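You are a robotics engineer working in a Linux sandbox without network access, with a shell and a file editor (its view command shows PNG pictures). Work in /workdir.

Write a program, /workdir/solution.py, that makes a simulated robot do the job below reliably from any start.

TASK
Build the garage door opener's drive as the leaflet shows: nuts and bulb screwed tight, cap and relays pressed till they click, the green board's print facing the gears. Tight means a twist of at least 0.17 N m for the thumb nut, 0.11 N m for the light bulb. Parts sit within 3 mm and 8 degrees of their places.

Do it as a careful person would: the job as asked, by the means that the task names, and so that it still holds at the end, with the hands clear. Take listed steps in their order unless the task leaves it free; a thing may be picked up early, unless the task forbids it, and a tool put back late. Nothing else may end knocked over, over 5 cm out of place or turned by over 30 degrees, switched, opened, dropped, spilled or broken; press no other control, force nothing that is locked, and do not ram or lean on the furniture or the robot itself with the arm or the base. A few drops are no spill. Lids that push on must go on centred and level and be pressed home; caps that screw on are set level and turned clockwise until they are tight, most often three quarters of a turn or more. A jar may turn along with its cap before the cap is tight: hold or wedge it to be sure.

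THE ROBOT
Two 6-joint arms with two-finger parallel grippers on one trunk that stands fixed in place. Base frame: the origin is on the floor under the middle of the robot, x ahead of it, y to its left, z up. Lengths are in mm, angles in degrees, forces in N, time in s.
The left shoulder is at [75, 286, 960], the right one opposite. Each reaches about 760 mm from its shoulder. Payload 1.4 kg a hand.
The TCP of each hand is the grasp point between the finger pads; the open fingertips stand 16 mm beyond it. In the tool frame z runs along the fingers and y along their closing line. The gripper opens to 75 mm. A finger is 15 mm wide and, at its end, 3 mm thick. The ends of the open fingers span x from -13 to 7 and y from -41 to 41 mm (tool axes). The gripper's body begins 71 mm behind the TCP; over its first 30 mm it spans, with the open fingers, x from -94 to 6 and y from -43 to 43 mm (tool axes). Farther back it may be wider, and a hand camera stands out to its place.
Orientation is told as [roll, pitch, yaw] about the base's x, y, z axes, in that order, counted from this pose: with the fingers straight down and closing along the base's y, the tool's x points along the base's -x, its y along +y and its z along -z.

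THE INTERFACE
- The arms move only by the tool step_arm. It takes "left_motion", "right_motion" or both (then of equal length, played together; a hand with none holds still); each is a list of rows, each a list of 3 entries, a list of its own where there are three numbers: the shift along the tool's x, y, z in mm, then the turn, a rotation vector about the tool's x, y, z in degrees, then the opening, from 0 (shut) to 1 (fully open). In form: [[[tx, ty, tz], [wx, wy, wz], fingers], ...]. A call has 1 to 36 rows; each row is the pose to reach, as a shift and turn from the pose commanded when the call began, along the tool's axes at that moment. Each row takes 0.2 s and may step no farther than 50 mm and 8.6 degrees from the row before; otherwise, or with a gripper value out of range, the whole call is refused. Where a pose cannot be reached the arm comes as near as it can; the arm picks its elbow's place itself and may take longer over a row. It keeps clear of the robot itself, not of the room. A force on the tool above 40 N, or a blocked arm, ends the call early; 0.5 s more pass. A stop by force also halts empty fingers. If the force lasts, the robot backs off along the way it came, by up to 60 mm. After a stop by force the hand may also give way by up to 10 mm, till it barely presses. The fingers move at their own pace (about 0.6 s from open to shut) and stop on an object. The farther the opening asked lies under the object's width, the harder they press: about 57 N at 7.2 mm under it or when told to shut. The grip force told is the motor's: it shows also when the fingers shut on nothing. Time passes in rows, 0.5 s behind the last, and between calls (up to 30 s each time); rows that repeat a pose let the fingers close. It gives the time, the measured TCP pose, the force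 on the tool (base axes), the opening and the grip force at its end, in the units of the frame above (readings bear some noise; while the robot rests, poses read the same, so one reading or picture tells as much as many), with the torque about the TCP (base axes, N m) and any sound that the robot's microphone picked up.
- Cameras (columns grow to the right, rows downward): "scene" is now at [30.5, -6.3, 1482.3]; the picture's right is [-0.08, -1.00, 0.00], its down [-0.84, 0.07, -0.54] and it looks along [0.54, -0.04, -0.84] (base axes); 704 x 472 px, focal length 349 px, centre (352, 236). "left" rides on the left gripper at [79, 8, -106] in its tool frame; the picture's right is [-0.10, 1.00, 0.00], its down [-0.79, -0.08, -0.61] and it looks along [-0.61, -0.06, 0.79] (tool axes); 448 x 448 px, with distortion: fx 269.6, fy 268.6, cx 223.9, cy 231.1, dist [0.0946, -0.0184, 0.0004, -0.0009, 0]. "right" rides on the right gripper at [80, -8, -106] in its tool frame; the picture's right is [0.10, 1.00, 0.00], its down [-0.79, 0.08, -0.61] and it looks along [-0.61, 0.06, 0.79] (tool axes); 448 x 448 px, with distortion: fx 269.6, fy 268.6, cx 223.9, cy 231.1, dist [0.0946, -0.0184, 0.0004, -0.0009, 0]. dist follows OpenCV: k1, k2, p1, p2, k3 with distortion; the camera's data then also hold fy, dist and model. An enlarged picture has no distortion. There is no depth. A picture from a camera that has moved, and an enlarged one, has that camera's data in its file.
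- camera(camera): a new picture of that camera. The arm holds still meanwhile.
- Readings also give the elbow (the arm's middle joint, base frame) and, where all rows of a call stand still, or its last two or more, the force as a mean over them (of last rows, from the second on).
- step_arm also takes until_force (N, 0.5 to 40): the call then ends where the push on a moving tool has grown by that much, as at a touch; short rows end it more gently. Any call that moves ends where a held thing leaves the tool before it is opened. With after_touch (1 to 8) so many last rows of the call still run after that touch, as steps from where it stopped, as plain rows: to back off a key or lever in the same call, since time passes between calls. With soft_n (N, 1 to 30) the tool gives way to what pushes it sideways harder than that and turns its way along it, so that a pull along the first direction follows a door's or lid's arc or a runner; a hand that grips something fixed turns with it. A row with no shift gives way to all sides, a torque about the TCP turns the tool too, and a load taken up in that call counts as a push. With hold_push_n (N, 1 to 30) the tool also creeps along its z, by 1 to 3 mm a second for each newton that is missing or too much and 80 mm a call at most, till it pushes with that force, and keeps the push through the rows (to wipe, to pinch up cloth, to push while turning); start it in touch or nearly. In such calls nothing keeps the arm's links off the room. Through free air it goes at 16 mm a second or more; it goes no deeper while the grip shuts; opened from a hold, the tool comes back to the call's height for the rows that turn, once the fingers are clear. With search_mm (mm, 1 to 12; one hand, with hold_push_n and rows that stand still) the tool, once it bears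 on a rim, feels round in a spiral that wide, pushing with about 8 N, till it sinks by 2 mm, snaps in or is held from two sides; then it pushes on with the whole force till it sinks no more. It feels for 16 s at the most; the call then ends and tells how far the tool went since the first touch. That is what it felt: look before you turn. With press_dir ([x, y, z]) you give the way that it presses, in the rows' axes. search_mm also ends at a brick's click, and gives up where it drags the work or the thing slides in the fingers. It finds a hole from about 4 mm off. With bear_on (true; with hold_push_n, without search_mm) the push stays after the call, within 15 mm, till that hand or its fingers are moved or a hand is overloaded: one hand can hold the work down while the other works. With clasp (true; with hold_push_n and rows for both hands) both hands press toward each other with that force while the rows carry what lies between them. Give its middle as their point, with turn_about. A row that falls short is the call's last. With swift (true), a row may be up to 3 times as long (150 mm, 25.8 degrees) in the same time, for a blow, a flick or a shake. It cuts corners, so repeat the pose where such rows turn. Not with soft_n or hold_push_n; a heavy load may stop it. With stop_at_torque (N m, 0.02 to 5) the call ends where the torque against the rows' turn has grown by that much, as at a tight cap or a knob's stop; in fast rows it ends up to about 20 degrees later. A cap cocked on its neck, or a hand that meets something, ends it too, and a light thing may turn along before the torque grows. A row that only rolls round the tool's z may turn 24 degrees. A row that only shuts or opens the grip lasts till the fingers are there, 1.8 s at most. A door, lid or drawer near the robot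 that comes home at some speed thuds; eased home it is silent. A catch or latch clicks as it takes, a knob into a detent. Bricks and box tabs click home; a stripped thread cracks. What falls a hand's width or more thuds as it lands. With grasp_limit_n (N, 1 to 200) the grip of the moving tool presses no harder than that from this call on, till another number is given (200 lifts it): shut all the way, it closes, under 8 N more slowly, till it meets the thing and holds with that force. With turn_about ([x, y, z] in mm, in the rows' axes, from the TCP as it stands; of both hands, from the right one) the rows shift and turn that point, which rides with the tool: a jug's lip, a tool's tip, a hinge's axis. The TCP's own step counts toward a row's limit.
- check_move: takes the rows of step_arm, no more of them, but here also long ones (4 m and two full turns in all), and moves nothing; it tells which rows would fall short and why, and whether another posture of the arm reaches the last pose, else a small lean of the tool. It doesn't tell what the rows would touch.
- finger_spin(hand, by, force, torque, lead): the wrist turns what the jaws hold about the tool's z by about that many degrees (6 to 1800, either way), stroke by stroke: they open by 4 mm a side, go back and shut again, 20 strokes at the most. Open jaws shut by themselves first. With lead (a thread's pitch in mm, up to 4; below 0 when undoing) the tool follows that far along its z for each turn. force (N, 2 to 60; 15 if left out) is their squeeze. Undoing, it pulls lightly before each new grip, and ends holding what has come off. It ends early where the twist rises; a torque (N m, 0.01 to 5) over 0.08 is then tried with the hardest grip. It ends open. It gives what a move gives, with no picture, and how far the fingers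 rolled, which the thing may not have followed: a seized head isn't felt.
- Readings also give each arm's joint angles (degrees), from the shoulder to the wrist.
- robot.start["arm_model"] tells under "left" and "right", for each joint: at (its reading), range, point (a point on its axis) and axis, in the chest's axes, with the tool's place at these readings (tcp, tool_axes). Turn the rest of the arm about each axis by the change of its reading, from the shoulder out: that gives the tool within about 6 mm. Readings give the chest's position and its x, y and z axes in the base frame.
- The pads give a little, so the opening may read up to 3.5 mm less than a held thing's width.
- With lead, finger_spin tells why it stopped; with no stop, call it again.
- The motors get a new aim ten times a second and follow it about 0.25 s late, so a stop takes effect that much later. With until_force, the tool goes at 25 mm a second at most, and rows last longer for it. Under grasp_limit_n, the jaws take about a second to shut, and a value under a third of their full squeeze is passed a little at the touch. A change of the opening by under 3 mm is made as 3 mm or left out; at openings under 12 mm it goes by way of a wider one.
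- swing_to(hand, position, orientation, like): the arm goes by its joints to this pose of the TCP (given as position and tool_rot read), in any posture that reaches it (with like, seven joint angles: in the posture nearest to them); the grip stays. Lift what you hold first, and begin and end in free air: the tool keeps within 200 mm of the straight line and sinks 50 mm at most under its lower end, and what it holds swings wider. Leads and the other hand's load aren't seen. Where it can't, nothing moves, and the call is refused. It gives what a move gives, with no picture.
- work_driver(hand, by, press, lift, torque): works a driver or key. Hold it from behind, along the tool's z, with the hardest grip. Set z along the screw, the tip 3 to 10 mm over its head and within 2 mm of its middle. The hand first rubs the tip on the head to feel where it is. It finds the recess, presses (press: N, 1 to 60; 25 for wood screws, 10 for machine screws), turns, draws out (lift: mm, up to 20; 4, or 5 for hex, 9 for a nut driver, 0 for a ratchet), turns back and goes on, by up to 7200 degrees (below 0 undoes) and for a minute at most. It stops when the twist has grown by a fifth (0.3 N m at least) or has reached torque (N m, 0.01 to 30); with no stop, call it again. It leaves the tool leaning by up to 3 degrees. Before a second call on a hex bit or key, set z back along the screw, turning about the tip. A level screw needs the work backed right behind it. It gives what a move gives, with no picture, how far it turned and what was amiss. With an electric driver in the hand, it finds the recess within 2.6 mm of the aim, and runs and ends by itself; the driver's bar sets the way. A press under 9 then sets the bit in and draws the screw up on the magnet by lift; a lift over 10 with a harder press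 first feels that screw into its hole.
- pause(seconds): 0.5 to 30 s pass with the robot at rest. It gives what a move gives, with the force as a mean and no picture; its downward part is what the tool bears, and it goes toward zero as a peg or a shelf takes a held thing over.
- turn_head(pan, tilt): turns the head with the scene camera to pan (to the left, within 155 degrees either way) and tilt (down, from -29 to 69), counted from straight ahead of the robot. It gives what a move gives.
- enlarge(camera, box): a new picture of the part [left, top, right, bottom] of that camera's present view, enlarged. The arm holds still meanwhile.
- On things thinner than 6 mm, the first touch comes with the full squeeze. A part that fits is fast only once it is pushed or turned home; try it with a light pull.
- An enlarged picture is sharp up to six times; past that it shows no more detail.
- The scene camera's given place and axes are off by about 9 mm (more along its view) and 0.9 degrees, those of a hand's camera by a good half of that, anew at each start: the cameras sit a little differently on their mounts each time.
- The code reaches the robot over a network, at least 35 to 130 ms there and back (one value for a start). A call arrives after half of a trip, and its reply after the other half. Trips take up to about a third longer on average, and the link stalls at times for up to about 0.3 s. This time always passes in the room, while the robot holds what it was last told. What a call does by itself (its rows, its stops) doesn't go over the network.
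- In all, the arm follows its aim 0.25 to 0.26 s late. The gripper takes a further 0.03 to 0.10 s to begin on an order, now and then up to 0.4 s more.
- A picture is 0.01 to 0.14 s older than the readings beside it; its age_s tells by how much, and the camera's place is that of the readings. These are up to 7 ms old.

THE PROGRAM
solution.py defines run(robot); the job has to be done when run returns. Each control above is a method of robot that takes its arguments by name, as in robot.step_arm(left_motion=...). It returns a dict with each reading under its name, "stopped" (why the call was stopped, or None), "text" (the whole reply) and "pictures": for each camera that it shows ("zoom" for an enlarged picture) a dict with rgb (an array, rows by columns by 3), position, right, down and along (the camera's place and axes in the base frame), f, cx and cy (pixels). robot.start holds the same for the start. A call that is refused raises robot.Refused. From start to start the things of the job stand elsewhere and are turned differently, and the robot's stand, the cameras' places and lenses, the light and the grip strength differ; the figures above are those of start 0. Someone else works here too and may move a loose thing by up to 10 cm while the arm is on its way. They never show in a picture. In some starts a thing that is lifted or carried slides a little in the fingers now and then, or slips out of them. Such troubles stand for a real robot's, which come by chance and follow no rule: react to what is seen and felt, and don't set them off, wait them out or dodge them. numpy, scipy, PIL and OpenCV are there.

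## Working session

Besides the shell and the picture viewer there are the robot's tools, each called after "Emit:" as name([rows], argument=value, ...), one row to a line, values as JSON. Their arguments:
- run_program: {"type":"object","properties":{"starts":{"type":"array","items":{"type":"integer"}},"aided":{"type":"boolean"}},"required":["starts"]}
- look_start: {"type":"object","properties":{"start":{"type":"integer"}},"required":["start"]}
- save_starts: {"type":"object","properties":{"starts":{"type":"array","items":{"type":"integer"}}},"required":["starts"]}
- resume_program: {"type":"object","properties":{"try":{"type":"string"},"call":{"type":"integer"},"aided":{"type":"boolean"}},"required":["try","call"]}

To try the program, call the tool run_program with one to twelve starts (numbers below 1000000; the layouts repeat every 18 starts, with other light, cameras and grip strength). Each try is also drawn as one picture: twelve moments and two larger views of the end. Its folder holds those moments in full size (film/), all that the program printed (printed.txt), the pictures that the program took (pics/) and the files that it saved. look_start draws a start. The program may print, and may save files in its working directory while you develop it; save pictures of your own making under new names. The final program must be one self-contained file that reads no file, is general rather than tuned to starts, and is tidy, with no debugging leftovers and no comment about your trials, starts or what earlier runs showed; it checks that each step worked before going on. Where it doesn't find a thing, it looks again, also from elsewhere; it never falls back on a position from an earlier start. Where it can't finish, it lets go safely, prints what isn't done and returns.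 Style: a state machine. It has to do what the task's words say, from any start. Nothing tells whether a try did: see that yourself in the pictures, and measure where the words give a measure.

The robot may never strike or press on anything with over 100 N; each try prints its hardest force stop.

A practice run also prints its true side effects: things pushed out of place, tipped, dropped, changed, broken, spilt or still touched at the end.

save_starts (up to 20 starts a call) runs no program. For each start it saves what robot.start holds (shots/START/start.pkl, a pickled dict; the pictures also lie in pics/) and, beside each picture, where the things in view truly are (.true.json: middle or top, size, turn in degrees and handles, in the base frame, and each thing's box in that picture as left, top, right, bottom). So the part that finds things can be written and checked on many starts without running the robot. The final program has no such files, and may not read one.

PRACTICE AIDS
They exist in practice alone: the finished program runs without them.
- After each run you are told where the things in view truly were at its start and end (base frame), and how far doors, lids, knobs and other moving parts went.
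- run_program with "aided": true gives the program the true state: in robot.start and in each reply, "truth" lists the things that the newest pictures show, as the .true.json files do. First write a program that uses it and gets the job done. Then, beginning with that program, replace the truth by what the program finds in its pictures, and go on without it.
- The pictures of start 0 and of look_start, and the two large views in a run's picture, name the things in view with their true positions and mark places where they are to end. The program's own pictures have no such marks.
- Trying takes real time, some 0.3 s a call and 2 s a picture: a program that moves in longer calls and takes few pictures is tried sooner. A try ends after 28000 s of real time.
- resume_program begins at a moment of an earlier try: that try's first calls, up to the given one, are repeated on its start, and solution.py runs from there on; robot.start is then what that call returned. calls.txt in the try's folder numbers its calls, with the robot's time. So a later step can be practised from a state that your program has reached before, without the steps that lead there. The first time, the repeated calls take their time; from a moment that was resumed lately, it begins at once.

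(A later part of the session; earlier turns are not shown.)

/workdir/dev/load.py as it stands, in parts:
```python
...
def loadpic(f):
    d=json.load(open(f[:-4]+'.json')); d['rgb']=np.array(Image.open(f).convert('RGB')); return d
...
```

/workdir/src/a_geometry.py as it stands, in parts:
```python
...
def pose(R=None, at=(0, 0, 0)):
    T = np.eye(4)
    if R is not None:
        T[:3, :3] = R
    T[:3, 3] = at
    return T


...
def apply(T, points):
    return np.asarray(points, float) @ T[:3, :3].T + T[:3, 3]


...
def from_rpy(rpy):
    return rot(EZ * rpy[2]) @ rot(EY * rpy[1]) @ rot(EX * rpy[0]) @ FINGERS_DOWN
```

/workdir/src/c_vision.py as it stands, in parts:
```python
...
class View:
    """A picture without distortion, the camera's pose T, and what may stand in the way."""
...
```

```bash
cd /workdir; cat src/a_geometry.py src/b_shape.py src/c_vision.py
```

```text
# ---------------------------------------------------------------------------------------------
# Geometry: poses are 4 x 4 matrices, lengths are in mm and angles in degrees
# ---------------------------------------------------------------------------------------------
EX, EY, EZ = np.eye(3)
DEG = np.pi / 180
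FINGERS_DOWN = np.diag([-1.0, 1.0, -1.0])


def unit(v):
    v = np.asarray(v, float)
    return v / np.maximum(np.linalg.norm(v, axis=-1, keepdims=True), 1e-9)


def cross(a, b):
    a, b = np.asarray(a, float), np.asarray(b, float)
    return a[..., [1, 2, 0]] * b[..., [2, 0, 1]] - a[..., [2, 0, 1]] * b[..., [1, 2, 0]]


def rot(vector):
    """The rotation matrix of a rotation vector."""
    return cv2.Rodrigues(np.asarray(vector, float) * DEG)[0]


def rotvec(R):
    """The rotation vector of a rotation matrix."""
    skew = np.array([R[2, 1] - R[1, 2], R[0, 2] - R[2, 0], R[1, 0] - R[0, 1]]) / 2
    sine, cosine = np.linalg.norm(skew), (np.trace(R[:3, :3]) - 1) / 2
    if cosine < -0.99:
        return cv2.Rodrigues(np.ascontiguousarray(R[:3, :3]))[0].ravel() / DEG
    return unit(skew) * np.arctan2(sine, cosine) / DEG


def pose(R=None, at=(0, 0, 0)):
    T = np.eye(4)
    if R is not None:
        T[:3, :3] = R
    T[:3, 3] = at
    return T


def inv(T):
    return pose(T[:3, :3].T, -T[:3, :3].T @ T[:3, 3])


def apply(T, points):
    return np.asarray(points, float) @ T[:3, :3].T + T[:3, 3]


def shifted(T, by):
    return pose(T[:3, :3], T[:3, 3] + by)


def turned(T, vector, about):
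    """T turned about a point; the vector and the point are in T's parent frame."""
    R = rot(vector)
    return pose(R, about - R @ about) @ T


def nudged(T, step):
    """T shifted by step[:3] and turned about its own origin by step[3:], in its parent's axes."""
    return pose(rot(step[3:]) @ T[:3, :3], T[:3, 3] + step[:3])


def difference(A, B):
    """The step that nudges B to A."""
    return np.r_[A[:3, 3] - B[:3, 3], rotvec(A[:3, :3] @ B[:3, :3].T)]


def angle(a, b):
    return np.arccos(np.clip(unit(a) @ unit(b), -1, 1)) / DEG


def arc(a, b):
    """The shortest rotation vector that takes direction a to direction b."""
    axis = cross(a, b)
    if np.linalg.norm(axis) < 1e-6:
        axis = cross(a, EX if abs(unit(a)[0]) < 0.9 else EY)
    return unit(axis) * angle(a, b)


def heading(v):
    return np.arctan2(v[1], v[0]) / DEG


def level(bearing):
    """The horizontal unit vector of a heading."""
    return np.array([np.cos(bearing * DEG), np.sin(bearing * DEG), 0.0])


def wrap(degrees, period=360):
    return (degrees + period / 2) % period - period / 2


def aim(bearing, lean, roll=0.0):
    """Tool axes: fingers down with the camera behind, leant toward the bearing, then sideways."""
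    return rot(EZ * bearing) @ rot(-EY * lean) @ rot(EX * roll) @ FINGERS_DOWN


def from_rpy(rpy):
    return rot(EZ * rpy[2]) @ rot(EY * rpy[1]) @ rot(EX * rpy[0]) @ FINGERS_DOWN
# ---------------------------------------------------------------------------------------------
# Shapes: the edges that a camera can see of a thing, and the solids that hide or block others
# ---------------------------------------------------------------------------------------------
class Shape:
    def __init__(self, spacing=1.2):
        self.spacing = spacing
        self.edges = np.zeros((0, 7))     # point, tangent, weight
        self.flanks = np.zeros((0, 10))   # point on axis, axis, radius, slope, side, weight
        self.tubes = np.zeros((0, 9))     # foot, axis, length, outer and inner radius
        self.boxes = np.zeros((0, 6))     # lowest and highest corner

    def path(self, points, weight=1.0, closed=False):
        points = np.array(points, float)
        for a, b in zip(points, np.roll(points, -1, 0) if closed else points[1:]):
            n = max(1, round(np.linalg.norm(b - a) / self.spacing))
            along = a + np.outer((np.arange(n) + 0.5) / n, b - a)
            self.edges = np.r_[self.edges, np.c_[along, np.tile(np.r_[unit(b - a), weight], (n, 1))]]
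        return self

    def ring(self, centre, radius, axis=EZ, weight=1.0):
        n = max(14, round(2 * np.pi * radius / self.spacing))
        u = unit(cross(axis, EY))
        phi = np.arange(n)[:, None] * 2 * np.pi / n
        out = np.cos(phi) * u + np.sin(phi) * cross(axis, u)
        self.edges = np.r_[self.edges, np.c_[centre + radius * out, cross(axis, out), np.full(n, weight)]]
        return self

    def lathe(self, profile, at=(0, 0, 0), axis=EZ, bore=0.0, solid=True):
        """A turned body. The profile lists (radius, height, weight of the edge there), upward."""
        at = np.array(at, float)
        for r, h, weight in profile:
            if weight:
                self.ring(at + h * axis, r, axis, weight)
        for (r0, h0, _), (r1, h1, _) in zip(profile, profile[1:]):
            if h1 <= h0:
                continue
            n = max(1, round((h1 - h0) / self.spacing))
            for t in (np.arange(n) + 0.5) / n:
                row = np.r_[at + (h0 + t * (h1 - h0)) * axis, axis, r0 + t * (r1 - r0), (r1 - r0) / (h1 - h0)]
                self.flanks = np.r_[self.flanks, [np.r_[row, 1, 1], np.r_[row, -1, 1]]]
            if solid:
                self.tube(at + h0 * axis, h1 - h0, min(r0, r1), bore, axis)
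        return self

    def tube(self, foot, length, outer, inner=0.0, axis=EZ):
        self.tubes = np.r_[self.tubes, [np.r_[foot, axis, length, outer, inner]]]
        return self

    def box(self, low, high, weight=1.0):
        self.boxes = np.r_[self.boxes, [np.r_[low, high]]]
        if weight:
            corners = [(low[0], low[1]), (high[0], low[1]), (high[0], high[1]), (low[0], high[1])]
            for z in (low[2], high[2]):
                self.path([(*c, z) for c in corners], weight, closed=True)
            for c in corners:
                self.path([(*c, low[2]), (*c, high[2])], weight)
        return self

    def outline(self, eye):
        """Points, tangents and weights of all edges for an eye at this place, hidden or not."""
        centre, axis, (radius, slope, side, weight) = self.flanks[:, :3], self.flanks[:, 3:6], self.flanks[:, 6:].T
        up = np.sum((eye - centre) * axis, 1)
        out = eye - centre - up[:, None] * axis
        cosine = (radius + slope * up) / np.maximum(np.linalg.norm(out, axis=1), 1e-6)
        out = unit(out)
        out = cosine[:, None] * out + (side * np.sqrt(np.maximum(1 - cosine ** 2, 0)))[:, None] * cross(axis, out)
        flank = np.c_[centre + radius[:, None] * out, unit(axis + slope[:, None] * out), weight * (abs(cosine) < 1)]
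        return np.r_[self.edges, flank]

    def hides(self, points, eye, grow=-0.12):
        """Which points the solids, grown by so much, hide from the eye."""
        ray = (points - eye).astype(np.float32)
        end = (1 - 0.3 / np.linalg.norm(ray, axis=1))[:, None]
        hidden = np.zeros(len(points), bool)
        with np.errstate(divide='ignore', invalid='ignore'):
            if len(self.boxes):
                near, far = 0, end
                for k in range(3):
                    a = (self.boxes[:, k] - grow - eye[k]).astype(np.float32) / ray[:, k, None]
                    b = (self.boxes[:, k + 3] + grow - eye[k]).astype(np.float32) / ray[:, k, None]
                    near, far = np.maximum(near, np.minimum(a, b)), np.minimum(far, np.maximum(a, b))
                hidden |= (near < far).any(1)
            if len(self.tubes):
                axis, (length, outer, inner) = self.tubes[:, 3:6], self.tubes[:, 6:].T
                start = eye - self.tubes[:, :3]
                height, climb = np.sum(start * axis, 1), ray @ axis.T
                start = start - height[:, None] * axis
                a, b = (-grow - height) / climb, (length + grow - height) / climb
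                square = np.sum(ray ** 2, 1)[:, None] - climb ** 2
                middle = -(ray @ start.T) / square
                miss = np.sum(start ** 2, 1) - middle ** 2 * square
                half = np.sqrt(((outer + grow) ** 2 - miss) / square)
                near = np.maximum(np.maximum(np.minimum(a, b), middle - half), 0)
                far = np.minimum(np.minimum(np.maximum(a, b), middle + half), end)
                half = np.sqrt((np.where(inner > 0, inner - grow, 0) ** 2 - miss) / square)
                hidden |= ((near < far) & ~((near > middle - half) & (far < middle + half))).any(1)
        return hidden

    def distance(self, points):
        """How far each point is from the nearest solid; bores count as filled."""
        best = np.full(len(points), 1e3)
        if len(self.boxes):
            out = np.maximum(self.boxes[:, :3] - points[:, None], points[:, None] - self.boxes[:, 3:])
            best = np.min(np.linalg.norm(np.maximum(out, 0), axis=2) + np.minimum(out.max(2), 0), 1)
        if len(self.tubes):
            axis, length, outer = self.tubes[:, 3:6], self.tubes[:, 6], self.tubes[:, 7]
            off = points[:, None] - self.tubes[:, :3]
            height = np.sum(off * axis, 2)
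            side = np.sqrt(np.maximum(np.sum(off ** 2, 2) - height ** 2, 0)) - outer
            over = np.maximum(-height, height - length)
            gap = np.hypot(np.maximum(side, 0), np.maximum(over, 0)) + np.minimum(np.maximum(side, over), 0)
            best = np.minimum(best, gap.min(1))
        return best
# ---------------------------------------------------------------------------------------------
# Vision: shapes are matched to the edges in pictures
# ---------------------------------------------------------------------------------------------
CHANNELS = np.array([[0.33, 0.34, 0.33], [0.7, -0.7, 0], [0.3, 0.3, -0.6]], np.float32)


class View:
    """A picture without distortion, the camera's pose T, and what may stand in the way."""

    def __init__(self, picture):
        self.rgb = np.asarray(picture['rgb'])
        self.f, self.centre = picture['f'], np.array([picture['cx'], picture['cy']]) - 0.5
        along = unit(picture['along'])
        right = unit(cross(picture['down'], along))
        self.T = pose(np.c_[right, cross(along, right), along], picture['position'])
        self.soft = cv2.GaussianBlur(cv2.transform(self.rgb.astype(np.float32), CHANNELS), (0, 0), 0.7)
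        self.free = np.ones(self.rgb.shape[:2], np.uint8)
        self.fields = {}

    def project(self, points):
        local = (points - self.T[:3, 3]) @ self.T[:3, :3]
        return local[..., :2] / np.maximum(local[..., 2:], 1) * self.f + self.centre

    def ray(self, uv):
        uv = (np.asarray(uv, float) - self.centre) / self.f
        return unit(np.concatenate([uv, np.ones_like(uv[..., :1])], -1) @ self.T[:3, :3].T)

    def on_level(self, uv, z):
        ray = self.ray(uv)
        return self.T[:3, 3] + ray * ((z - self.T[2, 3]) / np.minimum(ray[..., 2:], -0.05))

    def shows(self, uv, border=3):
        inside = np.all((uv > border) & (uv < np.array(self.free.shape[::-1]) - 1 - border), 1)
        inside[inside] = self.free[uv[inside, 1].astype(int), uv[inside, 0].astype(int)] > 0
        return inside

    def edge_field(self, blur):
        """Edge directions as doubled angles, so that parallel edges add up and crossing ones cancel."""
        if blur not in self.fields:
            gx, gy = (cv2.Sobel(self.soft, cv2.CV_32F, *order, scale=1 / 8) for order in ((1, 0), (0, 1)))
            xx, yy, xy = (gx * gx).sum(2), (gy * gy).sum(2), (gx * gy).sum(2)
            faint = (0.035 * (self.soft[..., 0] + 40)) ** 2
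            field = np.dstack([xx - yy, 2 * xy]) * (self.free / (xx + yy + faint))[..., None]
            self.fields[blur] = cv2.GaussianBlur(field, (0, 0), blur) * np.float32(np.sqrt(1 + blur ** 2 / 1.5))
        return self.fields[blur]

    def edges_across(self, uv, normal, reach):
        """The offsets and strengths of the four best edges along each normal."""
        steps = np.arange(-reach - 2, reach + 3, dtype=np.float32)
        strip = 0
        for side in (-1.3, 0, 1.3):
            x = uv[:, :1] + steps * normal[:, :1] + side * normal[:, 1:]
            y = uv[:, 1:] + steps * normal[:, 1:] - side * normal[:, :1]
            strip = strip + cv2.remap(self.soft, x.astype(np.float32), y.astype(np.float32), cv2.INTER_LINEAR,
                                      borderMode=cv2.BORDER_REPLICATE) / 3
        slope = np.sqrt(np.sum((strip[:, 2:] - strip[:, :-2]) ** 2, 2)) / 2
        before, here, after = slope[:, :-2], slope[:, 1:-1], slope[:, 2:]
        offset = steps[2:-2] + 0.5 * (after - before) / np.maximum(2 * here - before - after, 1e-6)
        faint = 0.03 * (strip[:, 2:-2, 0] + 40)
        strength = np.where((here > before) & (here >= after), here ** 2 / (here ** 2 + faint ** 2), 0)
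        best = np.argsort(-strength * (1 + here / 500), 1)[:, :4]
        return np.clip(np.take_along_axis(offset, best, 1), -99, 99), np.take_along_axis(strength, best, 1)


def seen_edges(shape, X, view, others=(), most=900):
    """Which samples of the shape's outline the view shows, with their pixels, normals and weights."""
    eye = apply(inv(X), view.T[:3, 3])
    rows = shape.outline(eye)
    points = apply(X, rows[:, :3])
    uv = view.project(points)
    keep = np.flatnonzero(view.shows(uv) & (rows[:, 6] > 0) & ((points - view.T[:3, 3]) @ view.T[:3, 2] > 20))
    if len(keep) > 2 * most:
        keep = keep[(np.arange(2 * most) * 0.6180339 % 1 * len(keep)).astype(int)]
    keep = keep[~shape.hides(rows[keep, :3], eye)]
    for other, T in others:
        back = inv(T)
        keep = keep[~other.hides(apply(back, points[keep]), apply(back, view.T[:3, 3]), 0.3)]
    tangent = unit(view.project(points[keep] + 0.1 * rows[keep, 3:6] @ X[:3, :3].T) - uv[keep])
    return keep, uv[keep], tangent[:, ::-1] * (1, -1), rows[keep, 6]


def best_shift(view, uv, normal, weight, reach, blur=2.0):
    """The shift in pixels that lays these edge samples best on the picture's edges, and its score."""
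    if len(uv) < 10:
        return np.zeros(2), 0.0
    low = np.floor(uv.min(0)).astype(int)
    at = np.rint(uv).astype(int) - low
    stencil = np.zeros((at[:, 1].max() + 1, at[:, 0].max() + 1, 2), np.float32)
    np.add.at(stencil, (at[:, 1], at[:, 0]), weight[:, None] * np.c_[
        normal[:, 0] ** 2 - normal[:, 1] ** 2, 2 * normal[:, 0] * normal[:, 1]])
    field = cv2.copyMakeBorder(view.edge_field(blur), *[reach] * 4, cv2.BORDER_CONSTANT)
    field = field[low[1]:low[1] + stencil.shape[0] + 2 * reach, low[0]:low[0] + stencil.shape[1] + 2 * reach]
    scores = cv2.matchTemplate(field, stencil, cv2.TM_CCORR) / weight.sum()
    _, score, _, where = cv2.minMaxLoc(scores)
    return np.array(where, float) - reach, score


def spread(shift, turn):
    """The information matrix of a pose known to so many mm and degrees."""
    return np.diag(1 / np.r_[np.broadcast_to(shift, 3), np.broadcast_to(turn, 3)] ** 2)


class Match:
    """A fitted pose X, the share of the outline that was found, and the fit's information matrix."""

    def __init__(self, X, score=0.0, count=0, information=np.zeros((6, 6))):
        self.X, self.score, self.count, self.information = X, score, count, information


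def pick_edges(offsets, strengths, moved, width):
    """Each sample's miss to its likeliest edge, and how far that edge is to be trusted."""
    miss = offsets - moved[:, None]
    likely = strengths * np.exp(-0.5 * (miss / width) ** 2)
    best = np.argmax(likely, 1)[:, None]
    return np.take_along_axis(miss, best, 1)[:, 0], np.take_along_axis(likely, best, 1)[:, 0]


def fit(shape, X, views, prior, stiffness, reaches=(10, 5, 3), others=()):
    """Refines the pose X of a shape in one or more views, held toward a prior pose."""
    match = Match(X)
    for reach in reaches:
        slopes, offsets, strengths, weights = [], [], [], []
        for view in views:
            keep, uv, normal, weight = seen_edges(shape, X, view, others)
            if len(keep) < 6:
                continue
            points = apply(X, shape.outline(apply(inv(X), view.T[:3, 3]))[keep, :3])
            local = (points - view.T[:3, 3]) @ view.T[:3, :3]
            pull = np.c_[normal, -np.sum(normal * local[:, :2], 1) / local[:, 2]] * (view.f / local[:, 2:])
            pull = pull @ view.T[:3, :3].T
            slopes.append(np.c_[pull, cross(points - X[:3, 3], pull) * DEG])
            found = view.edges_across(uv, normal, reach)
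            offsets.append(found[0]), strengths.append(found[1]), weights.append(weight)
        if not slopes:
            return match
        J, offsets, strengths, weights = map(np.concatenate, (slopes, offsets, strengths, weights))
        share = min(1.0, 60 * len(slopes) / weights.sum())
        step, back = np.zeros(6), difference(prior, X)
        for width in np.array([0.6, 0.5, 0.4, 0.3, 0.25, 0.25]) * reach:
            miss, trust = pick_edges(offsets, strengths, J @ step, width)
            w = trust * weights * share / (0.6 * width) ** 2
            information = J.T @ (J * w[:, None])
            step += np.linalg.solve(information + stiffness, J.T @ (w * miss) + stiffness @ (back - step))
        X = nudged(X, step)
        trust = pick_edges(offsets, strengths, J @ step, 1.2)[1]
        match = Match(X, trust @ weights / weights.sum(), weights.sum(), information)
    return match


def find(shape, X, view, stiffness, reach, others=()):
    """Like fit, for a shape that may lie up to reach pixels from where X shows it."""
    _, uv, normal, weight = seen_edges(shape, X, view, others)
    if len(uv) < 10:
        return Match(X)
    middle = uv.mean(0)
    shift, _ = best_shift(view, uv, normal, weight, int(reach))
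    X = turned(X, arc(view.ray(middle), view.ray(middle + shift)), view.T[:3, 3])
    return fit(shape, X, [view], X, stiffness, (12, 8, 5, 3), others)
```

```bash
cd /workdir; cat dev/load.py dev/mont.py dev/bundle.py dev/chas.py dev/kin0.py dev/ex.py; cat solution.py
```

```text
import numpy as np,cv2,json,glob,pickle,sys,os,time
from PIL import Image,ImageDraw
sys.path.insert(0,'/workdir/dev')
from mont import mont
np.set_printoptions(precision=2,suppress=True,linewidth=200)
for _f in sorted(glob.glob('/workdir/src/[a-y]_*.py')): exec(compile(open(_f).read(),_f,'exec'))
def loadpic(f):
    d=json.load(open(f[:-4]+'.json')); d['rgb']=np.array(Image.open(f).convert('RGB')); return d
def draw(view,items,scale=2,text='',im=None):
    im=cv2.resize(view.rgb,None,fx=scale,fy=scale,interpolation=cv2.INTER_CUBIC)
    for k,(sh,X) in enumerate(items):
        _,uv,n,w=seen_edges(sh,X,view,[it for j,it in enumerate(items) if j!=k],most=5000)
        for u in uv: cv2.circle(im,tuple(np.rint(((u+.5)*scale-.5)*8).astype(int)),5,[(255,0,255),(0,255,0),(0,200,255)][min(k,1) if k<2 else 1+k%2],-1,cv2.LINE_AA,3)
    cv2.putText(im,text,(3,14),0,.5,(255,255,0),1,cv2.LINE_AA)
    return im
import sys,glob
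from PIL import Image,ImageDraw
def mont(files,out,cols=3,scale=1):
    ims=[Image.open(f).convert('RGB') if isinstance(f,str) else Image.fromarray(f) for f in files]
    ims=[i.resize((int(i.width*scale),int(i.height*scale)),Image.LANCZOS) for i in ims]
    w=max(i.width for i in ims); h=max(i.height for i in ims)
    W=Image.new('RGB',(w*min(cols,len(ims)),h*((len(ims)+cols-1)//cols)))
    for k,i in enumerate(ims):
        if isinstance(files[k],str): ImageDraw.Draw(i).text((3,3),files[k].split('/')[-1],fill=(255,255,0))
        W.paste(i,((k%cols)*w,(k//cols)*h))
    W.save(out)
if __name__=='__main__':
    mont(sys.argv[4:],sys.argv[1],int(sys.argv[2]),float(sys.argv[3]))
from load import *
def bundle(make,par,obs,free,rounds,prior_sd=3.,stiff=None,verbose=True):
    """obs: list of [view,X]; make(par)->Shape with (nearly) fixed topology"""
    par0=dict(par); stiff=spread(30,10) if stiff is None else stiff
    for reach in rounds:
        sh=make(par); shs=[]
        for k in free:
            for e in (.01,-.01,.003):
                s2=make({**par,k:par[k]+e})
                if s2.edges.shape==sh.edges.shape and s2.flanks.shape==sh.flanks.shape: break
            else: raise Exception(k)
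            shs.append((s2,e))
        n=len(free); H=np.eye(n)/prior_sd**2; g=np.array([par0[k]-par[k] for k in free])/prior_sd**2; sc=[]
        for o in obs:
            view,X=o[:2]; others=o[2] if len(o)>2 else ()
            m=fit(sh,X,[view],X,stiff,(reach,reach),others); X=o[1]=m.X; sc.append(m.score)
            keep,uv,nr,w=seen_edges(sh,X,view,others,most=2500); eye=apply(inv(X),view.T[:3,3])
            if len(keep)<20: continue
            P=sh.outline(eye)[keep,:3]
            Jx=np.stack([np.sum((view.project(apply(nudged(X,np.eye(6)[i]*.01),P))-uv)*nr,1)/.01 for i in range(6)],1)
            Jp=np.stack([np.sum((view.project(apply(X,s2.outline(eye)[keep,:3]))-uv)*nr,1)/e for s2,e in shs],1)
            off,st=view.edges_across(uv,nr,reach); miss,tr=pick_edges(off,st,np.zeros(len(uv)),reach*.35); w=w*tr*.3
            A=Jx.T@(Jx*w[:,None])+stiff; B=Jx.T@(Jp*w[:,None]); Ai=np.linalg.inv(A)
            H+=Jp.T@(Jp*w[:,None])-B.T@Ai@B; g+=Jp.T@(w*miss)-B.T@Ai@(Jx.T@(w*miss))
        d=np.linalg.solve(H,g); sd=np.sqrt(np.diag(np.linalg.inv(H)))
        for k,x in zip(free,d): par[k]+=x
        if verbose: print('reach',reach,'score',np.mean(sc).round(3),'min',np.min(sc).round(2),'step',np.abs(d).max().round(2),flush=True)
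    print(', '.join(f'{k}={par[k]:.2f}'+(f'(?{s:.1f})' if s>.15 else '') for k,s in zip(free,sd)))
    return sc
from bundle import *
from types import SimpleNamespace as NS
par=dict(zf=5,lip=12,lipw=2,bx=-45,by=-5,br=14,bi=9.5,bz=22,s1x=-89,s1y=-5,s2x=-1,s2y=-5,sr=4,sz=97,sc=1,tx=-45,ty=-51,tr=7,tz=38,pr=4,pz=62,
 cx=26,cy=-52,cr=20.5,ci=17.5,cz=24,kx=-99,ky=60,kr=17,ki=13.5,kz=35,lx0=-114,lx1=-64,ly0=-75,ly1=-49,
 wy=31,wz=48,wr=4.5,px0=-75,px1=-69,py0=25,py1=39,pzz=55,mx0=24,mx1=39,mx2=97,mx3=111,mr=35,mr2=37,fx0=45,fx1=96,fy0=10,fy1=52,
 r1x=72.5,r2x=106.5,ry=-52,rw=13.5,rh=16.5,rz=19,rzi=13,riw=10.5,rih=13.5,g1x=-55,g2x=5,gy=70,gw=3,gh=5,gz=32,W=125,H=85)
def make(p):
    p=NS(**p); s=Shape(2.5)
    s.box((-p.W,-p.H,0),(p.W,p.H,p.zf),0)
    for sg in(-1,1):
        s.path([(-p.W+3,sg*p.H,p.zf),(p.W-3,sg*p.H,p.zf)],.5)
        s.box((min(sg*p.W,sg*(p.W-p.lipw)),-p.H,0),(max(sg*p.W,sg*(p.W-p.lipw)),p.H,p.lip),0)
        s.path([(sg*p.W,-p.H,p.lip),(sg*p.W,p.H,p.lip)],.4)
    s.path([(p.lx0,p.ly0,p.zf+.2),(p.lx1,p.ly0,p.zf+.2),(p.lx1,p.ly1,p.zf+.2),(p.lx0,p.ly1,p.zf+.2)],.7,True)
    s.spacing=1.5
    for x,y,r,i,z in((p.bx,p.by,p.br,p.bi,p.bz),(p.cx,p.cy,p.cr,p.ci,p.cz),(p.kx,p.ky,p.kr,p.ki,p.kz)):
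        s.lathe([(r,p.zf,1),(r,z,1)],(x,y,0),bore=i).ring(np.array((x,y,z)),i)
    for x,y in((p.s1x,p.s1y),(p.s2x,p.s2y)): s.lathe([(p.sr,p.zf,1),(p.sr,p.sz-1.2,0),(p.sr-p.sc,p.sz,1)],(x,y,0))
    s.lathe([(p.tr,p.zf,1),(p.tr,p.tz,1),(p.pr,p.tz,0),(p.pr,p.pz-1.2,0),(p.pr-p.sc,p.pz,1)],(p.tx,p.ty,0))
    s.box((p.px0,p.py0,p.zf),(p.px1,p.py1,p.pzz),.7)
    s.lathe([(p.wr,-24,0),(p.wr,p.mx0,0)],(0,p.wy,p.wz),EX).tube((-64,p.wy,p.wz),38,9.5,0,EX)
    s.spacing=2.5
    s.lathe([(p.mr,p.mx0,.6),(p.mr,p.mx1,0),(p.mr2,p.mx1,.6),(p.mr2,p.mx2,.6),(p.mr,p.mx2,0),(p.mr,p.mx3,.6)],(0,p.wy,p.wz),EX)
    s.box((p.fx0,p.fy0,p.zf),(p.fx1,p.fy1,20),.4)
    s.spacing=1.5
    for x in(p.r1x,p.r2x):
        s.box((x-p.rw,p.ry-p.rh,p.zf),(x+p.rw,p.ry+p.rh,p.rzi),.7)
        for sg in(-1,1):
            s.box((x+sg*(p.rw+p.riw)/2-(p.rw-p.riw)/2,p.ry-p.rih,p.rzi-2),(x+sg*(p.rw+p.riw)/2+(p.rw-p.riw)/2,p.ry+p.rih,p.rz),0)
            s.box((x-p.riw,p.ry+sg*(p.rh+p.rih)/2-(p.rh-p.rih)/2,p.rzi-2),(x+p.riw,p.ry+sg*(p.rh+p.rih)/2+(p.rh-p.rih)/2,p.rz),0)
            s.path([(x+sg*p.rw,p.ry-p.rih,p.rz),(x+sg*p.rw,p.ry+p.rih,p.rz)]).path([(x-p.riw,p.ry+sg*p.rh,p.rz),(x+p.riw,p.ry+sg*p.rh,p.rz)])
    for x in(p.g1x,p.g2x): s.box((x-p.gw,p.gy-p.gh,p.zf),(x+p.gw,p.gy+p.gh,p.gz),.6)
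    return s
def fingers(view,h,r):
    T=pose(from_rpy(r[h+'_tool_rot']),r[h+'_position']); g=r[h+'_finger_gap']/2
    m=np.zeros_like(view.free)
    for sg in(-1,1):
        P=[(x,sg*y,z) for x in(-13,8) for y,z in((g-2,17),(g+5,17))]+[(x,sg*y,-62) for x in(-60,4) for y in(g-2,g+38)]
        cv2.fillConvexPoly(m,cv2.convexHull(np.rint(view.project(apply(T,P))).astype(np.int32)),1)
    P=[(x,y,z) for x in(-100,5) for y in(-80,80) for z in(-55,-75)]
    cv2.fillConvexPoly(m,cv2.convexHull(np.rint(view.project(apply(T,P))).clip(-3000,3000).astype(np.int32)),1)
    view.free=1-cv2.dilate(m,np.ones((15,15)))
if __name__=='__main__':
    obs=[];meta=[]; sh=make(par); print(len(sh.edges),len(sh.flanks),len(sh.tubes),len(sh.boxes))
    for s in(0,2,4,9):
        L=pickle.load(open(f'/workdir/runs/006_start{s}/log.pkl','rb')); F=sorted(glob.glob(f'/workdir/runs/006_start{s}/pics/*zoom.png')); i=0
        ch=json.load(open(f'/workdir/shots/{s}/pics/000_scene.true.json'))['things'][0]; X0=pose(rot(EZ*ch['yaw']),ch['centre'][:2]+[740])
        for l in L:
            if l[0]=='swing_to': r=l[4]
            if l[0]!='enlarge': continue
            f=F[i]; i+=1
            if l[1]!='chassis': continue
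            v=View(loadpic(f)); h=l[2]['camera']
            if h!='scene': fingers(v,h,r)
            t=time.process_time()
            if h!='scene' and v.f>400: m=fit(sh,X,[v],X,spread(10,3),(8,5,3))
            else: m=find(sh,X0,v,spread(15,4),50); m=fit(sh,m.X,[v],m.X,spread(15,4),(8,5,3))
            X=m.X; obs.append([v,X]); meta.append((s,h,f,X0,r)); print(s,h,f[-12:-9],round(m.score,2),int(m.count),difference(X,X0),round(time.process_time()-t,2))
    pickle.dump(([o[1] for o in obs],meta),open('/tmp/ch0.pkl','wb'))
    mont([draw(obs[i][0],[(sh,obs[i][1])],1.5) for i in (0,2,4,27,29,72)],'/tmp/a.png',3,.8)
import numpy as np
from scipy.spatial.transform import Rotation as Ro
R0=np.diag([-1.,1,-1])
def rot(v): return Ro.from_rotvec(np.radians(v)).as_matrix()
def rv(R): return np.degrees(Ro.from_matrix(R).as_rotvec())
def rpy2R(r): return Ro.from_euler('xyz',r,degrees=True).as_matrix()@R0
def R2rpy(R): return Ro.from_matrix(R@R0).as_euler('xyz',degrees=True)
def aim(yaw,tilt,roll=0): return rot([0,0,yaw])@rot([0,-tilt,0])@rot([roll,0,0])@R0
class Arm:
    def __init__(s,start,h):
        m=start['arm_model'][h]; s.at=np.array(m['at']); s.rng=np.array(m['range']); s.pt=np.array(m['point'])+start['chest position']; s.ax=np.array(m['axis'])
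        s.tcp=np.array(m['tcp'])+start['chest position']; s.R=np.array(m['tool_axes']).T
    def fk(s,q):
        R=np.eye(3); t=np.zeros(3); J=np.zeros((6,7)); A=[];P=[]
        for i in range(7):
            a=R@s.ax[i]; p=R@s.pt[i]+t; A.append(a);P.append(p)
            Ri=rot(a*(q[i]-s.at[i])); R=Ri@R; t=Ri@(t-p)+p
        p=R@s.tcp+t
        for i in range(7): J[:3,i]=np.cross(A[i],p-P[i])*np.pi/180; J[3:,i]=A[i]
        return p,R@s.R,J
    def ik(s,p,R,q=None):
        q=np.array(s.at if q is None else q,float)
        for _ in range(100):
            pp,RR,J=s.fk(q); e=np.r_[p-pp,rv(R@RR.T)*4]; J[3:]*=4
            if np.abs(e).max()<.02: break
            d=np.linalg.solve(J.T@J+.05*np.eye(7),J.T@e); d*=min(1,15/np.abs(d).max())
            q=np.clip(q+d,s.rng[:,0],s.rng[:,1])
        return q,np.abs(e).max()
import sys,pickle,time,os
import numpy as np
from kin0 import *
np.set_printoptions(precision=2,suppress=True,linewidth=200)
class Ex:
    def __init__(s,robot):
        s.robot=robot; s.LOG=[]; s.A={h:Arm(robot.start,h) for h in('left','right')}; s.r=robot.start; s.cmd={}; s.q={}; s.g={'left':1,'right':1}
    def call(s,n,tag='',**k):
        t=time.time(); r=getattr(s.robot,n)(**k)
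        if 'left_position' in r: s.r=r
        s.LOG.append((n,tag,k,{h:q.copy() for h,q in s.q.items()},{a:({c:{x:y for x,y in p.items() if x!='rgb'} for c,p in b.items()} if a=='pictures' else b) for a,b in r.items()},time.time()-t))
        return r
    def swing(s,h,p,R,tag=''):
        q,e=s.A[h].ik(np.array(p,float),R,s.r[h+'_joint angles']); s.q[h]=q
        r=s.call('swing_to',tag,hand=h,position=list(map(float,p)),orientation=R2rpy(R).tolist()); s.cmd[h]=(np.array(p,float),R); return r
    def qs(s,h,Q,tag='',**k):
        p0,R0_=s.cmd[h]; rows=[]
        for q in Q:
            p,R,_=s.A[h].fk(q); rows.append([(R0_.T@(p-p0)).tolist(),rv(R0_.T@R).tolist(),s.g[h]])
        s.q[h]=np.array(q); s.cmd[h]=(p,R)
        return s.call('step_arm',tag,**{h+'_motion':rows},**k)
    def save(s): pickle.dump(s.LOG,open('log.pkl','wb'))
import sys
sys.path.insert(0,'/workdir/dev')
from ex import *
def run(robot):
    E=Ex(robot)
    E.swing('right',(200,-480,1000),aim(0,0))
    E.call('turn_head',pan=0,tilt=55)
    r=E.call('camera',camera='scene'); T=r['truth']; pic=r['pictures']['scene']
    def px(P):
        d=np.array(P)-pic['position']; z=d@pic['along']; return np.array([d@pic['right']/z*pic['f']+pic['cx'],d@pic['down']/z*pic['f']+pic['cy']])
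    P=np.array([400,0,1000.]); a=P-pic['position']; a/=np.linalg.norm(a)
    z=np.array([0,-1.,0]); z-=a*(z@a); z/=np.linalg.norm(z)
    for y in (a,np.cross(z,a),np.cross(a,z)):
        R=np.c_[np.cross(y,z),y,z]
        try: r=E.swing('left',P,R)
        except robot.Refused as e: print(e); continue
        for g in (1,0):
            E.g['left']=g; r=E.qs('left',[E.q['left']]*2)
            u,v=px(P-z*90); E.call('enlarge','finger',camera='scene',box=[int(u-105),int(v-70),int(u+105),int(v+70)])
            u,v=px(P-z*35); E.call('enlarge','finger',camera='scene',box=[int(u-58),int(v-39),int(u+58),int(v+39)])
    E.swing('left',(200,480,1000),aim(0,0))
    ch=[t for t in T if 'chassis' in t['name']][0]; C=np.array(ch['centre']); Rc=rot([0,0,ch['yaw']])
    p=C+Rc@[26,-52,0]; p[2]=850; R=aim(30,20); h='right'
    E.swing(h,p,R); E.g[h]=0; E.qs(h,[E.q[h]]*2)
    def line(d,n,**k):
        p,R=E.cmd[h]; r=E.qs(h,[E.A[h].ik(p+np.array(d)*(i+1)/n,R,E.q[h])[0] for i in range(n)],**k)
        print(d,np.array(r[h+'_position']),E.cmd[h][0],r[h+'_contact_force'],r['stopped'])
    line([0,0,-78],8); E.call('enlarge',camera=h,box=[112,112,336,336])
    for i in range(6): line([-12,0,0],3)
    print([t for t in E.call('camera',camera='scene')['truth'] if 'chass' in t['name']])
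    line([15,0,0],3); line([0,0,100],8)
    E.save()
```

```bash
cd /workdir; ls runs/007_start0/pics/*.png; cat runs/007_start0/printed.txt; python3 dev/mont.py /tmp/a.png 2 0.9 $(ls runs/007_start0/pics/*zoom.png | head -8)
```

```text
runs/007_start0/pics/000_left.png
runs/007_start0/pics/000_right.png
runs/007_start0/pics/000_scene.png
runs/007_start0/pics/003_scene.png
runs/007_start0/pics/006_zoom.png
runs/007_start0/pics/007_zoom.png
runs/007_start0/pics/009_zoom.png
runs/007_start0/pics/010_zoom.png
runs/007_start0/pics/014_zoom.png
runs/007_start0/pics/015_zoom.png
runs/007_start0/pics/017_zoom.png
runs/007_start0/pics/018_zoom.png
runs/007_start0/pics/026_zoom.png
runs/007_start0/pics/034_scene.png
it found no way there; nothing moved
[0, 0, -78] [460.5  -7.4 779.4] [458.86 -10.56 772.  ] [-0.9, -0.3, 1.0] None
[-12, 0, 0] [446.8 -12.7 766.5] [446.86 -10.56 772.  ] [4.3, 2.4, -1.1] None
[-12, 0, 0] [444.  -11.2 768.2] [434.86 -10.56 772.  ] [4.4, 1.4, -1.0] None
[-12, 0, 0] [441.3  -9.3 771.6] [422.86 -10.56 772.  ] [5.7, 2.3, -1.1] None
[-12, 0, 0] [438.5  -7.8 774.8] [410.86 -10.56 772.  ] [7.6, 2.1, -2.4] None
[-12, 0, 0] [435.3  -7.9 778. ] [398.86 -10.56 772.  ] [8.8, 0.8, -3.4] None
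[-12, 0, 0] [392.3  -9.4 773.3] [386.86 -10.56 772.  ] [1.5, 0.8, -1.3] None
[{'name': 'opener chassis', 'centre': [517.0, -11.0, 788.0], 'size': [250.0, 170.0, 97.0], 'yaw': -117.0, 'tilt': 0, 'foot_top_z': [740.0, 837.0]}]
[15, 0, 0] [401.4 -10.5 775.9] [401.86 -10.57 772.  ] [-3.1, -1.8, 0.4] None
[0, 0, 100] [399.6 -13.  863.2] [401.85 -10.57 872.  ] [0.5, 0.8, -1.1] None
```

View /tmp/a.png

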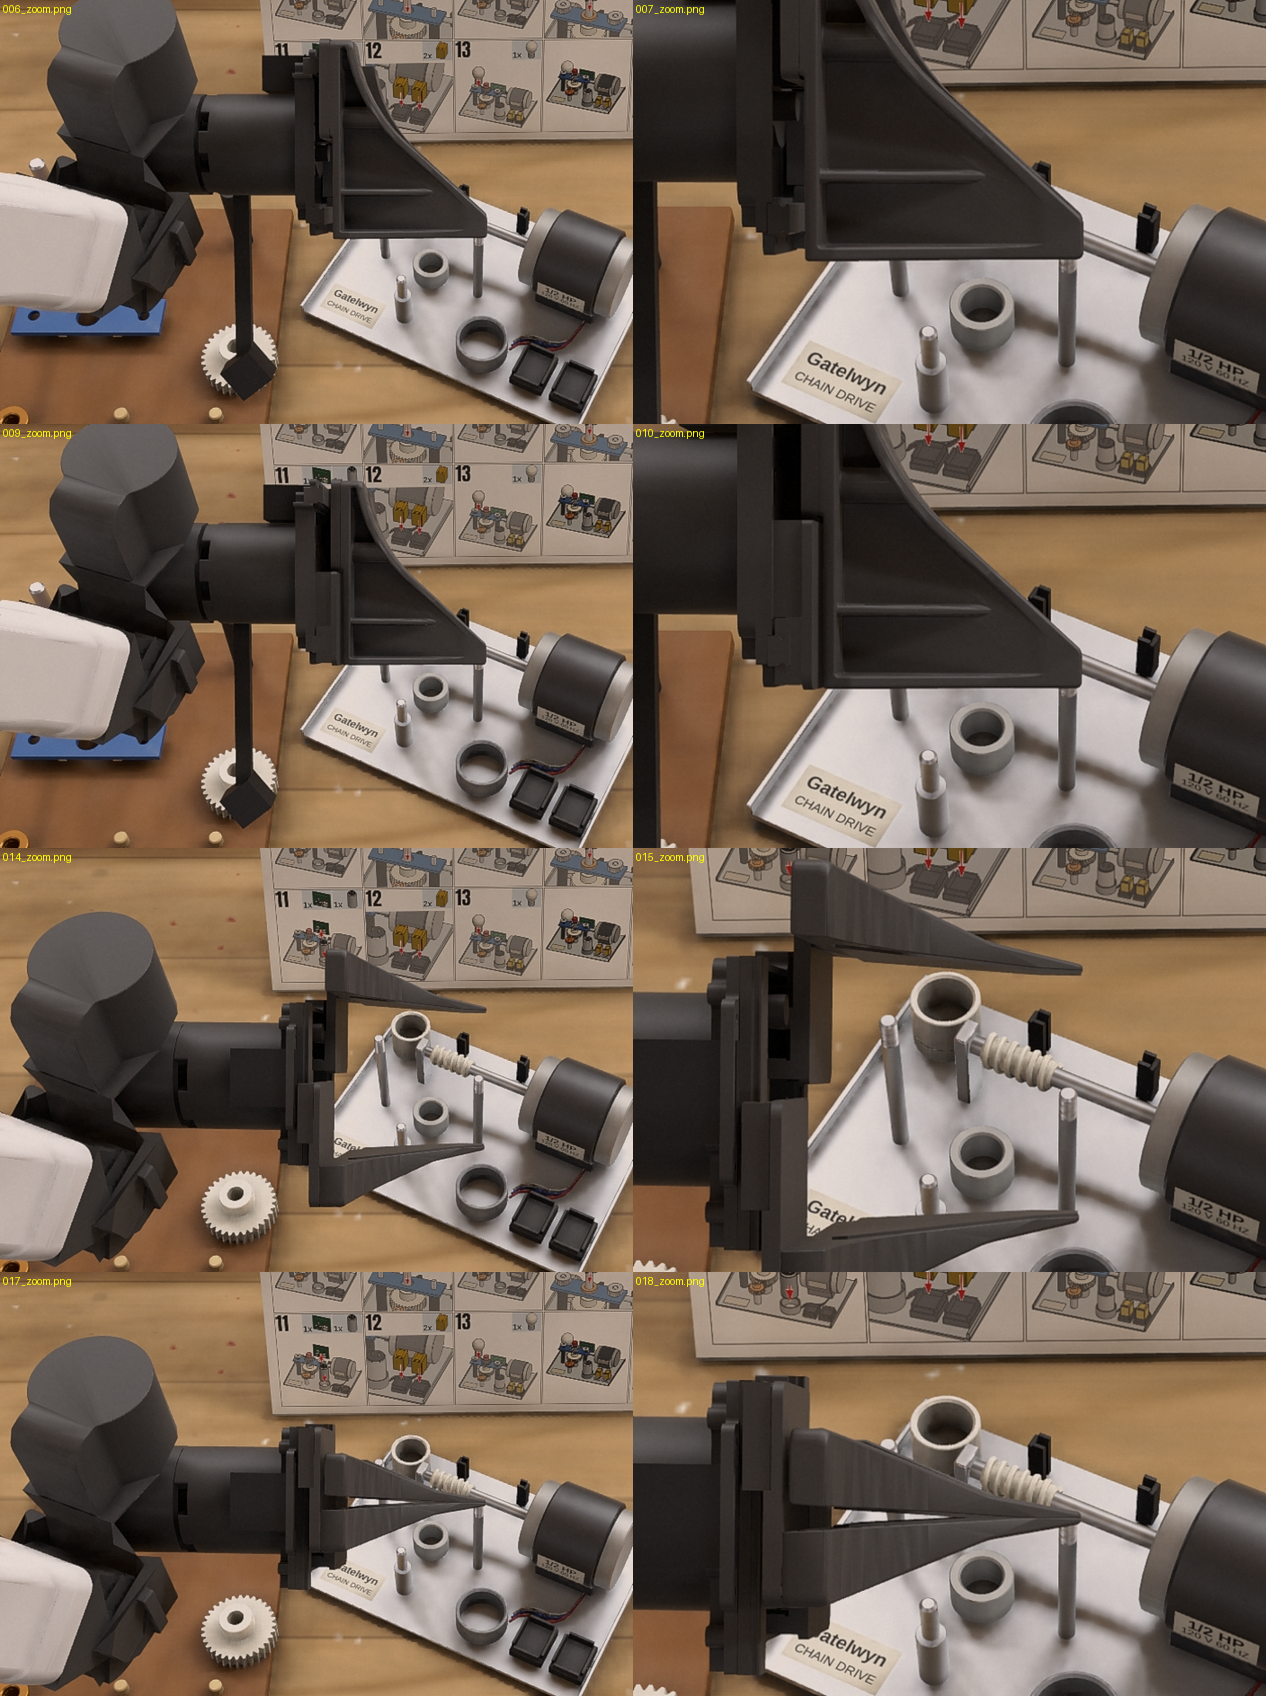

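```bash
cd /workdir/dev; cat > /tmp/t.py <<'E'
from load import *
from kin0 import Arm
st=pickle.load(open('/workdir/shots/0/start.pkl','rb'))
for k,v in st['arm_model']['left'].items(): print(k,v)
print(st['arm_model'].keys(), [k for k in st.keys()])
L=pickle.load(open('/workdir/runs/007_start0/log.pkl','rb')); F=sorted(glob.glob('/workdir/runs/007_start0/pics/*zoom.png')); i=0
ims=[]
for l in L:
    if l[0] in('swing_to','step_arm'): r=l[4]
    if l[0]!='enlarge': continue
    f=F[i]; i+=1
    if l[1]!='finger': continue
    v=View(loadpic(f)); T=pose(from_rpy(r['left_tool_rot']),r['left_position'])
    print(f[-12:],v.f,apply(inv(T),v.T[:3,3]),r['left_finger_gap'],r['left_joint angles'])
E
python3 /tmp/t.py 2>&1 || (PYTHONPATH=/workdir/dev python3 /tmp/t.py)
```

```text
Traceback (most recent call last):
  File "/tmp/t.py", line 1, in <module>
    from load import *
ModuleNotFoundError: No module named 'load'Traceback (most recent call last):
  File "/tmp/t.py", line 1, in <module>
    from load import *
  File "/workdir/dev/load.py", line 1, in <module>
    import numpy as np,cv2,json,glob,pickle,sys,os,time
ModuleNotFoundError: No module named 'cv2'
```

```bash
cd /workdir/dev; echo $PYTHONPATH; cp /tmp/t.py t.py; python3 t.py
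```

```text
at [42.55, 14.66, 0.0, 78.17, 86.96, 89.59, 42.36]
range [[-148.0, 173.0], [-88.0, 118.0], [0.0, 0.0], [2.0, 175.0], [-88.0, 88.0], [2.0, 178.0], [-118.0, 118.0]]
point [[60.0, 300.0, -40.9], [74.7, 286.5, 0.0], [74.7, 286.5, 0.0], [124.0, 241.3, 255.4], [306.4, 73.8, 303.2], [335.7, 46.9, 229.4], [306.5, 73.3, 193.9]]
axis [[0.0, 0.0, -1.0], [0.6762, 0.7367, 0.0], [0.0, 0.0, 0.0], [0.6762, 0.7367, 0.0], [0.6762, 0.7367, 0.0], [0.7367, -0.6762, 0.0036], [0.0022, 0.0078, 1.0]]
slides [False, False, False, False, False, False, False]
tcp [262.2, 72.5, 63.0]
tool_axes [[-1.0, 0.0034, 0.0022], [0.0034, 1.0, -0.0078], [-0.0022, -0.0078, -1.0]]
dict_keys(['left', 'right']) ['stopped', 'text', 'clock', 'left_position', 'left_tool_rot', 'left_contact_force', 'left_torque', 'left_finger_gap', 'left_gripper_force', 'left_joint angles', 'left_elbow', 'right_position', 'right_tool_rot', 'right_contact_force', 'right_torque', 'right_finger_gap', 'right_gripper_force', 'right_joint angles', 'right_elbow', 'chest position', 'chest axes', 'head pan, tilt', 'pictures', 'arm_model']
006_zoom.png 1171.3 [  -3.91 -604.38   -2.65] 75.1 [19.7, 25.7, 0.0, 119.3, -55.5, 20.1, 52.6]
007_zoom.png 2114.2 [  -3.91 -604.38   -2.65] 75.1 [19.7, 25.7, 0.0, 119.3, -55.5, 20.1, 52.6]
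009_zoom.png 1171.3 [  -3.52 -606.54   -1.05] 0.0 [19.7, 26.2, 0.0, 119.6, -56.2, 19.9, 52.9]
010_zoom.png 2114.2 [  -3.52 -606.54   -1.05] 0.0 [19.7, 26.2, 0.0, 119.6, -56.2, 19.9, 52.9]
014_zoom.png 1171.3 [-610.1    -1.41    0.95] 75.1 [22.9, 15.8, 0.0, 133.3, -58.8, 22.6, -37.3]
015_zoom.png 2114.2 [-610.1    -1.41    0.95] 75.1 [22.9, 15.8, 0.0, 133.3, -58.8, 22.6, -37.3]
017_zoom.png 1171.3 [-610.12   -1.27    0.95] 0.0 [22.9, 15.8, 0.0, 133.4, -58.8, 22.6, -37.3]
018_zoom.png 2114.2 [-610.12   -1.27    0.95] 0.0 [22.9, 15.8, 0.0, 133.4, -58.8, 22.6, -37.3]
```

```bash
cd /workdir/dev; cat > t.py <<'E'
from load import *
for s in (0,2,4,9):
    L=pickle.load(open(f'/workdir/runs/006_start{s}/log.pkl','rb')); F=sorted(glob.glob(f'/workdir/runs/006_start{s}/pics/*zoom.png')); i=0
    out={}
    for l in L:
        if l[0]!='enlarge': continue
        f=F[i]; i+=1
        out.setdefault(l[1],[]).append(f[-12:-9]+l[2]['camera'][0])
    print(s,{k:' '.join(v) for k,v in out.items() if k!='chassis'})
T=json.load(open('/workdir/shots/0/pics/000_scene.true.json'))
for t in T['things']: print({k:v for k,v in t.items() if k!='box'})
E
python3 t.py
```

```text
0 {'tray': '006s 007s', 'flanged bushing': '030l', 'drive shaft': '032l', 'drive gear': '034l', 'limit gear': '036l', 'long spacer': '039l', 'bearing plate': '041l', 'chain sprocket': '065r', 'start capacitor': '068r', 'logic board': '070r', 'thumb nut': '072r', 'shaft cap': '074r', 'motor relay': '077r'}
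2 {'tray': '006s 007s', 'flanged bushing': '027l 030l', 'drive shaft': '032l', 'drive gear': '034l', 'limit gear': '036l', 'long spacer': '038l', 'bearing plate': '041l', 'chain sprocket': '065r', 'start capacitor': '067r', 'logic board': '069r', 'thumb nut': '072r 074r', 'shaft cap': '076r', 'motor relay': '078r'}
4 {'tray': '006s 007s', 'flanged bushing': '032l 034l', 'drive shaft': '036l', 'drive gear': '039l', 'limit gear': '041l', 'long spacer': '043l', 'bearing plate': '045l', 'chain sprocket': '068r', 'start capacitor': '070r', 'logic board': '072r', 'thumb nut': '074r 077r', 'shaft cap': '079r', 'motor relay': '081r'}
9 {'tray': '006s 007s', 'flanged bushing': '032l', 'drive shaft': '034l', 'drive gear': '036l', 'limit gear': '038l', 'long spacer': '041l', 'bearing plate': '043l', 'chain sprocket': '065r', 'start capacitor': '067r', 'logic board': '069r', 'thumb nut': '072r 074r', 'shaft cap': '076r', 'motor relay': '078r'}
{'name': 'opener chassis', 'centre': [517.0, -11.0, 788.0], 'size': [250.0, 170.0, 97.0], 'yaw': -117.0, 'tilt': 0, 'foot_top_z': [740.0, 837.0]}
{'name': 'flanged bushing', 'centre': [370.0, 202.0, 760.0], 'size': [26.0, 26.0, 17.0], 'yaw': 38.0, 'tilt': 0, 'foot_top_z': [752.0, 769.0]}
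{'name': 'flanged bushing', 'centre': [385.0, 343.0, 760.0], 'size': [26.0, 26.0, 17.0], 'yaw': 45.0, 'tilt': 0, 'foot_top_z': [752.0, 769.0]}
{'name': 'drive shaft', 'centre': [564.0, 337.0, 804.0], 'size': [18.0, 18.0, 104.0], 'yaw': -90.0, 'tilt': 0, 'foot_top_z': [752.0, 856.0]}
{'name': 'drive gear', 'centre': [444.0, 180.0, 766.0], 'size': [58.0, 58.0, 28.0], 'yaw': 90.0, 'tilt': 0, 'foot_top_z': [752.0, 780.0]}
{'name': 'limit gear', 'centre': [363.0, 400.0, 751.0], 'size': [34.0, 34.0, 22.0], 'yaw': 9.0, 'tilt': 0, 'foot_top_z': [740.0, 762.0]}
{'name': 'long spacer', 'centre': [564.0, 265.0, 787.0], 'size': [16.0, 16.0, 70.0], 'yaw': -90.0, 'tilt': 0, 'foot_top_z': [752.0, 822.0]}
{'name': 'bearing plate', 'centre': [480.0, 305.0, 763.0], 'size': [118.0, 32.0, 5.0], 'yaw': -90.0, 'tilt': 0, 'foot_top_z': [761.0, 766.0]}
{'name': 'chain sprocket', 'centre': [351.0, -424.0, 755.0], 'size': [40.0, 40.0, 16.0], 'yaw': -4.0, 'tilt': 23, 'foot_top_z': [740.0, 770.0]}
{'name': 'start capacitor', 'centre': [592.0, -226.0, 786.0], 'size': [34.0, 34.0, 69.0], 'yaw': -142.0, 'tilt': 0, 'foot_top_z': [752.0, 821.0]}
{'name': 'logic board', 'centre': [557.0, -317.0, 780.0], 'size': [60.0, 9.0, 56.0], 'yaw': -95.0, 'tilt': 1, 'foot_top_z': [752.0, 808.0]}
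{'name': 'thumb nut', 'centre': [391.0, -328.0, 759.0], 'size': [25.0, 25.0, 14.0], 'yaw': 97.0, 'tilt': 0, 'foot_top_z': [752.0, 766.0]}
{'name': 'thumb nut', 'centre': [482.0, -254.0, 759.0], 'size': [25.0, 25.0, 14.0], 'yaw': 25.0, 'tilt': 0, 'foot_top_z': [752.0, 766.0]}
{'name': 'shaft cap', 'centre': [578.0, -418.0, 759.0], 'size': [20.0, 20.0, 14.0], 'yaw': 18.0, 'tilt': 0, 'foot_top_z': [752.0, 766.0]}
{'name': 'motor relay', 'centre': [364.0, -281.0, 762.0], 'size': [20.0, 26.0, 30.0], 'yaw': -168.0, 'tilt': 90, 'foot_top_z': [752.0, 772.0]}
{'name': 'motor relay', 'centre': [439.0, -384.0, 762.0], 'size': [20.0, 26.0, 30.0], 'yaw': 69.0, 'tilt': 90, 'foot_top_z': [752.0, 772.0]}
```

```bash
cd /workdir; P=runs/006_start0/pics; Q=runs/006_start4/pics; python3 dev/mont.py /tmp/a.png 4 0.9 $P/030_zoom.png $P/032_zoom.png $P/034_zoom.png $P/036_zoom.png $P/039_zoom.png $P/041_zoom.png $P/065_zoom.png $P/068_zoom.png $P/070_zoom.png $P/072_zoom.png $P/074_zoom.png $P/077_zoom.png; python3 dev/mont.py /tmp/b.png 2 1 $P/006_zoom.png $P/007_zoom.png $Q/006_zoom.png $Q/007_zoom.png
```

```text
(no output)
```

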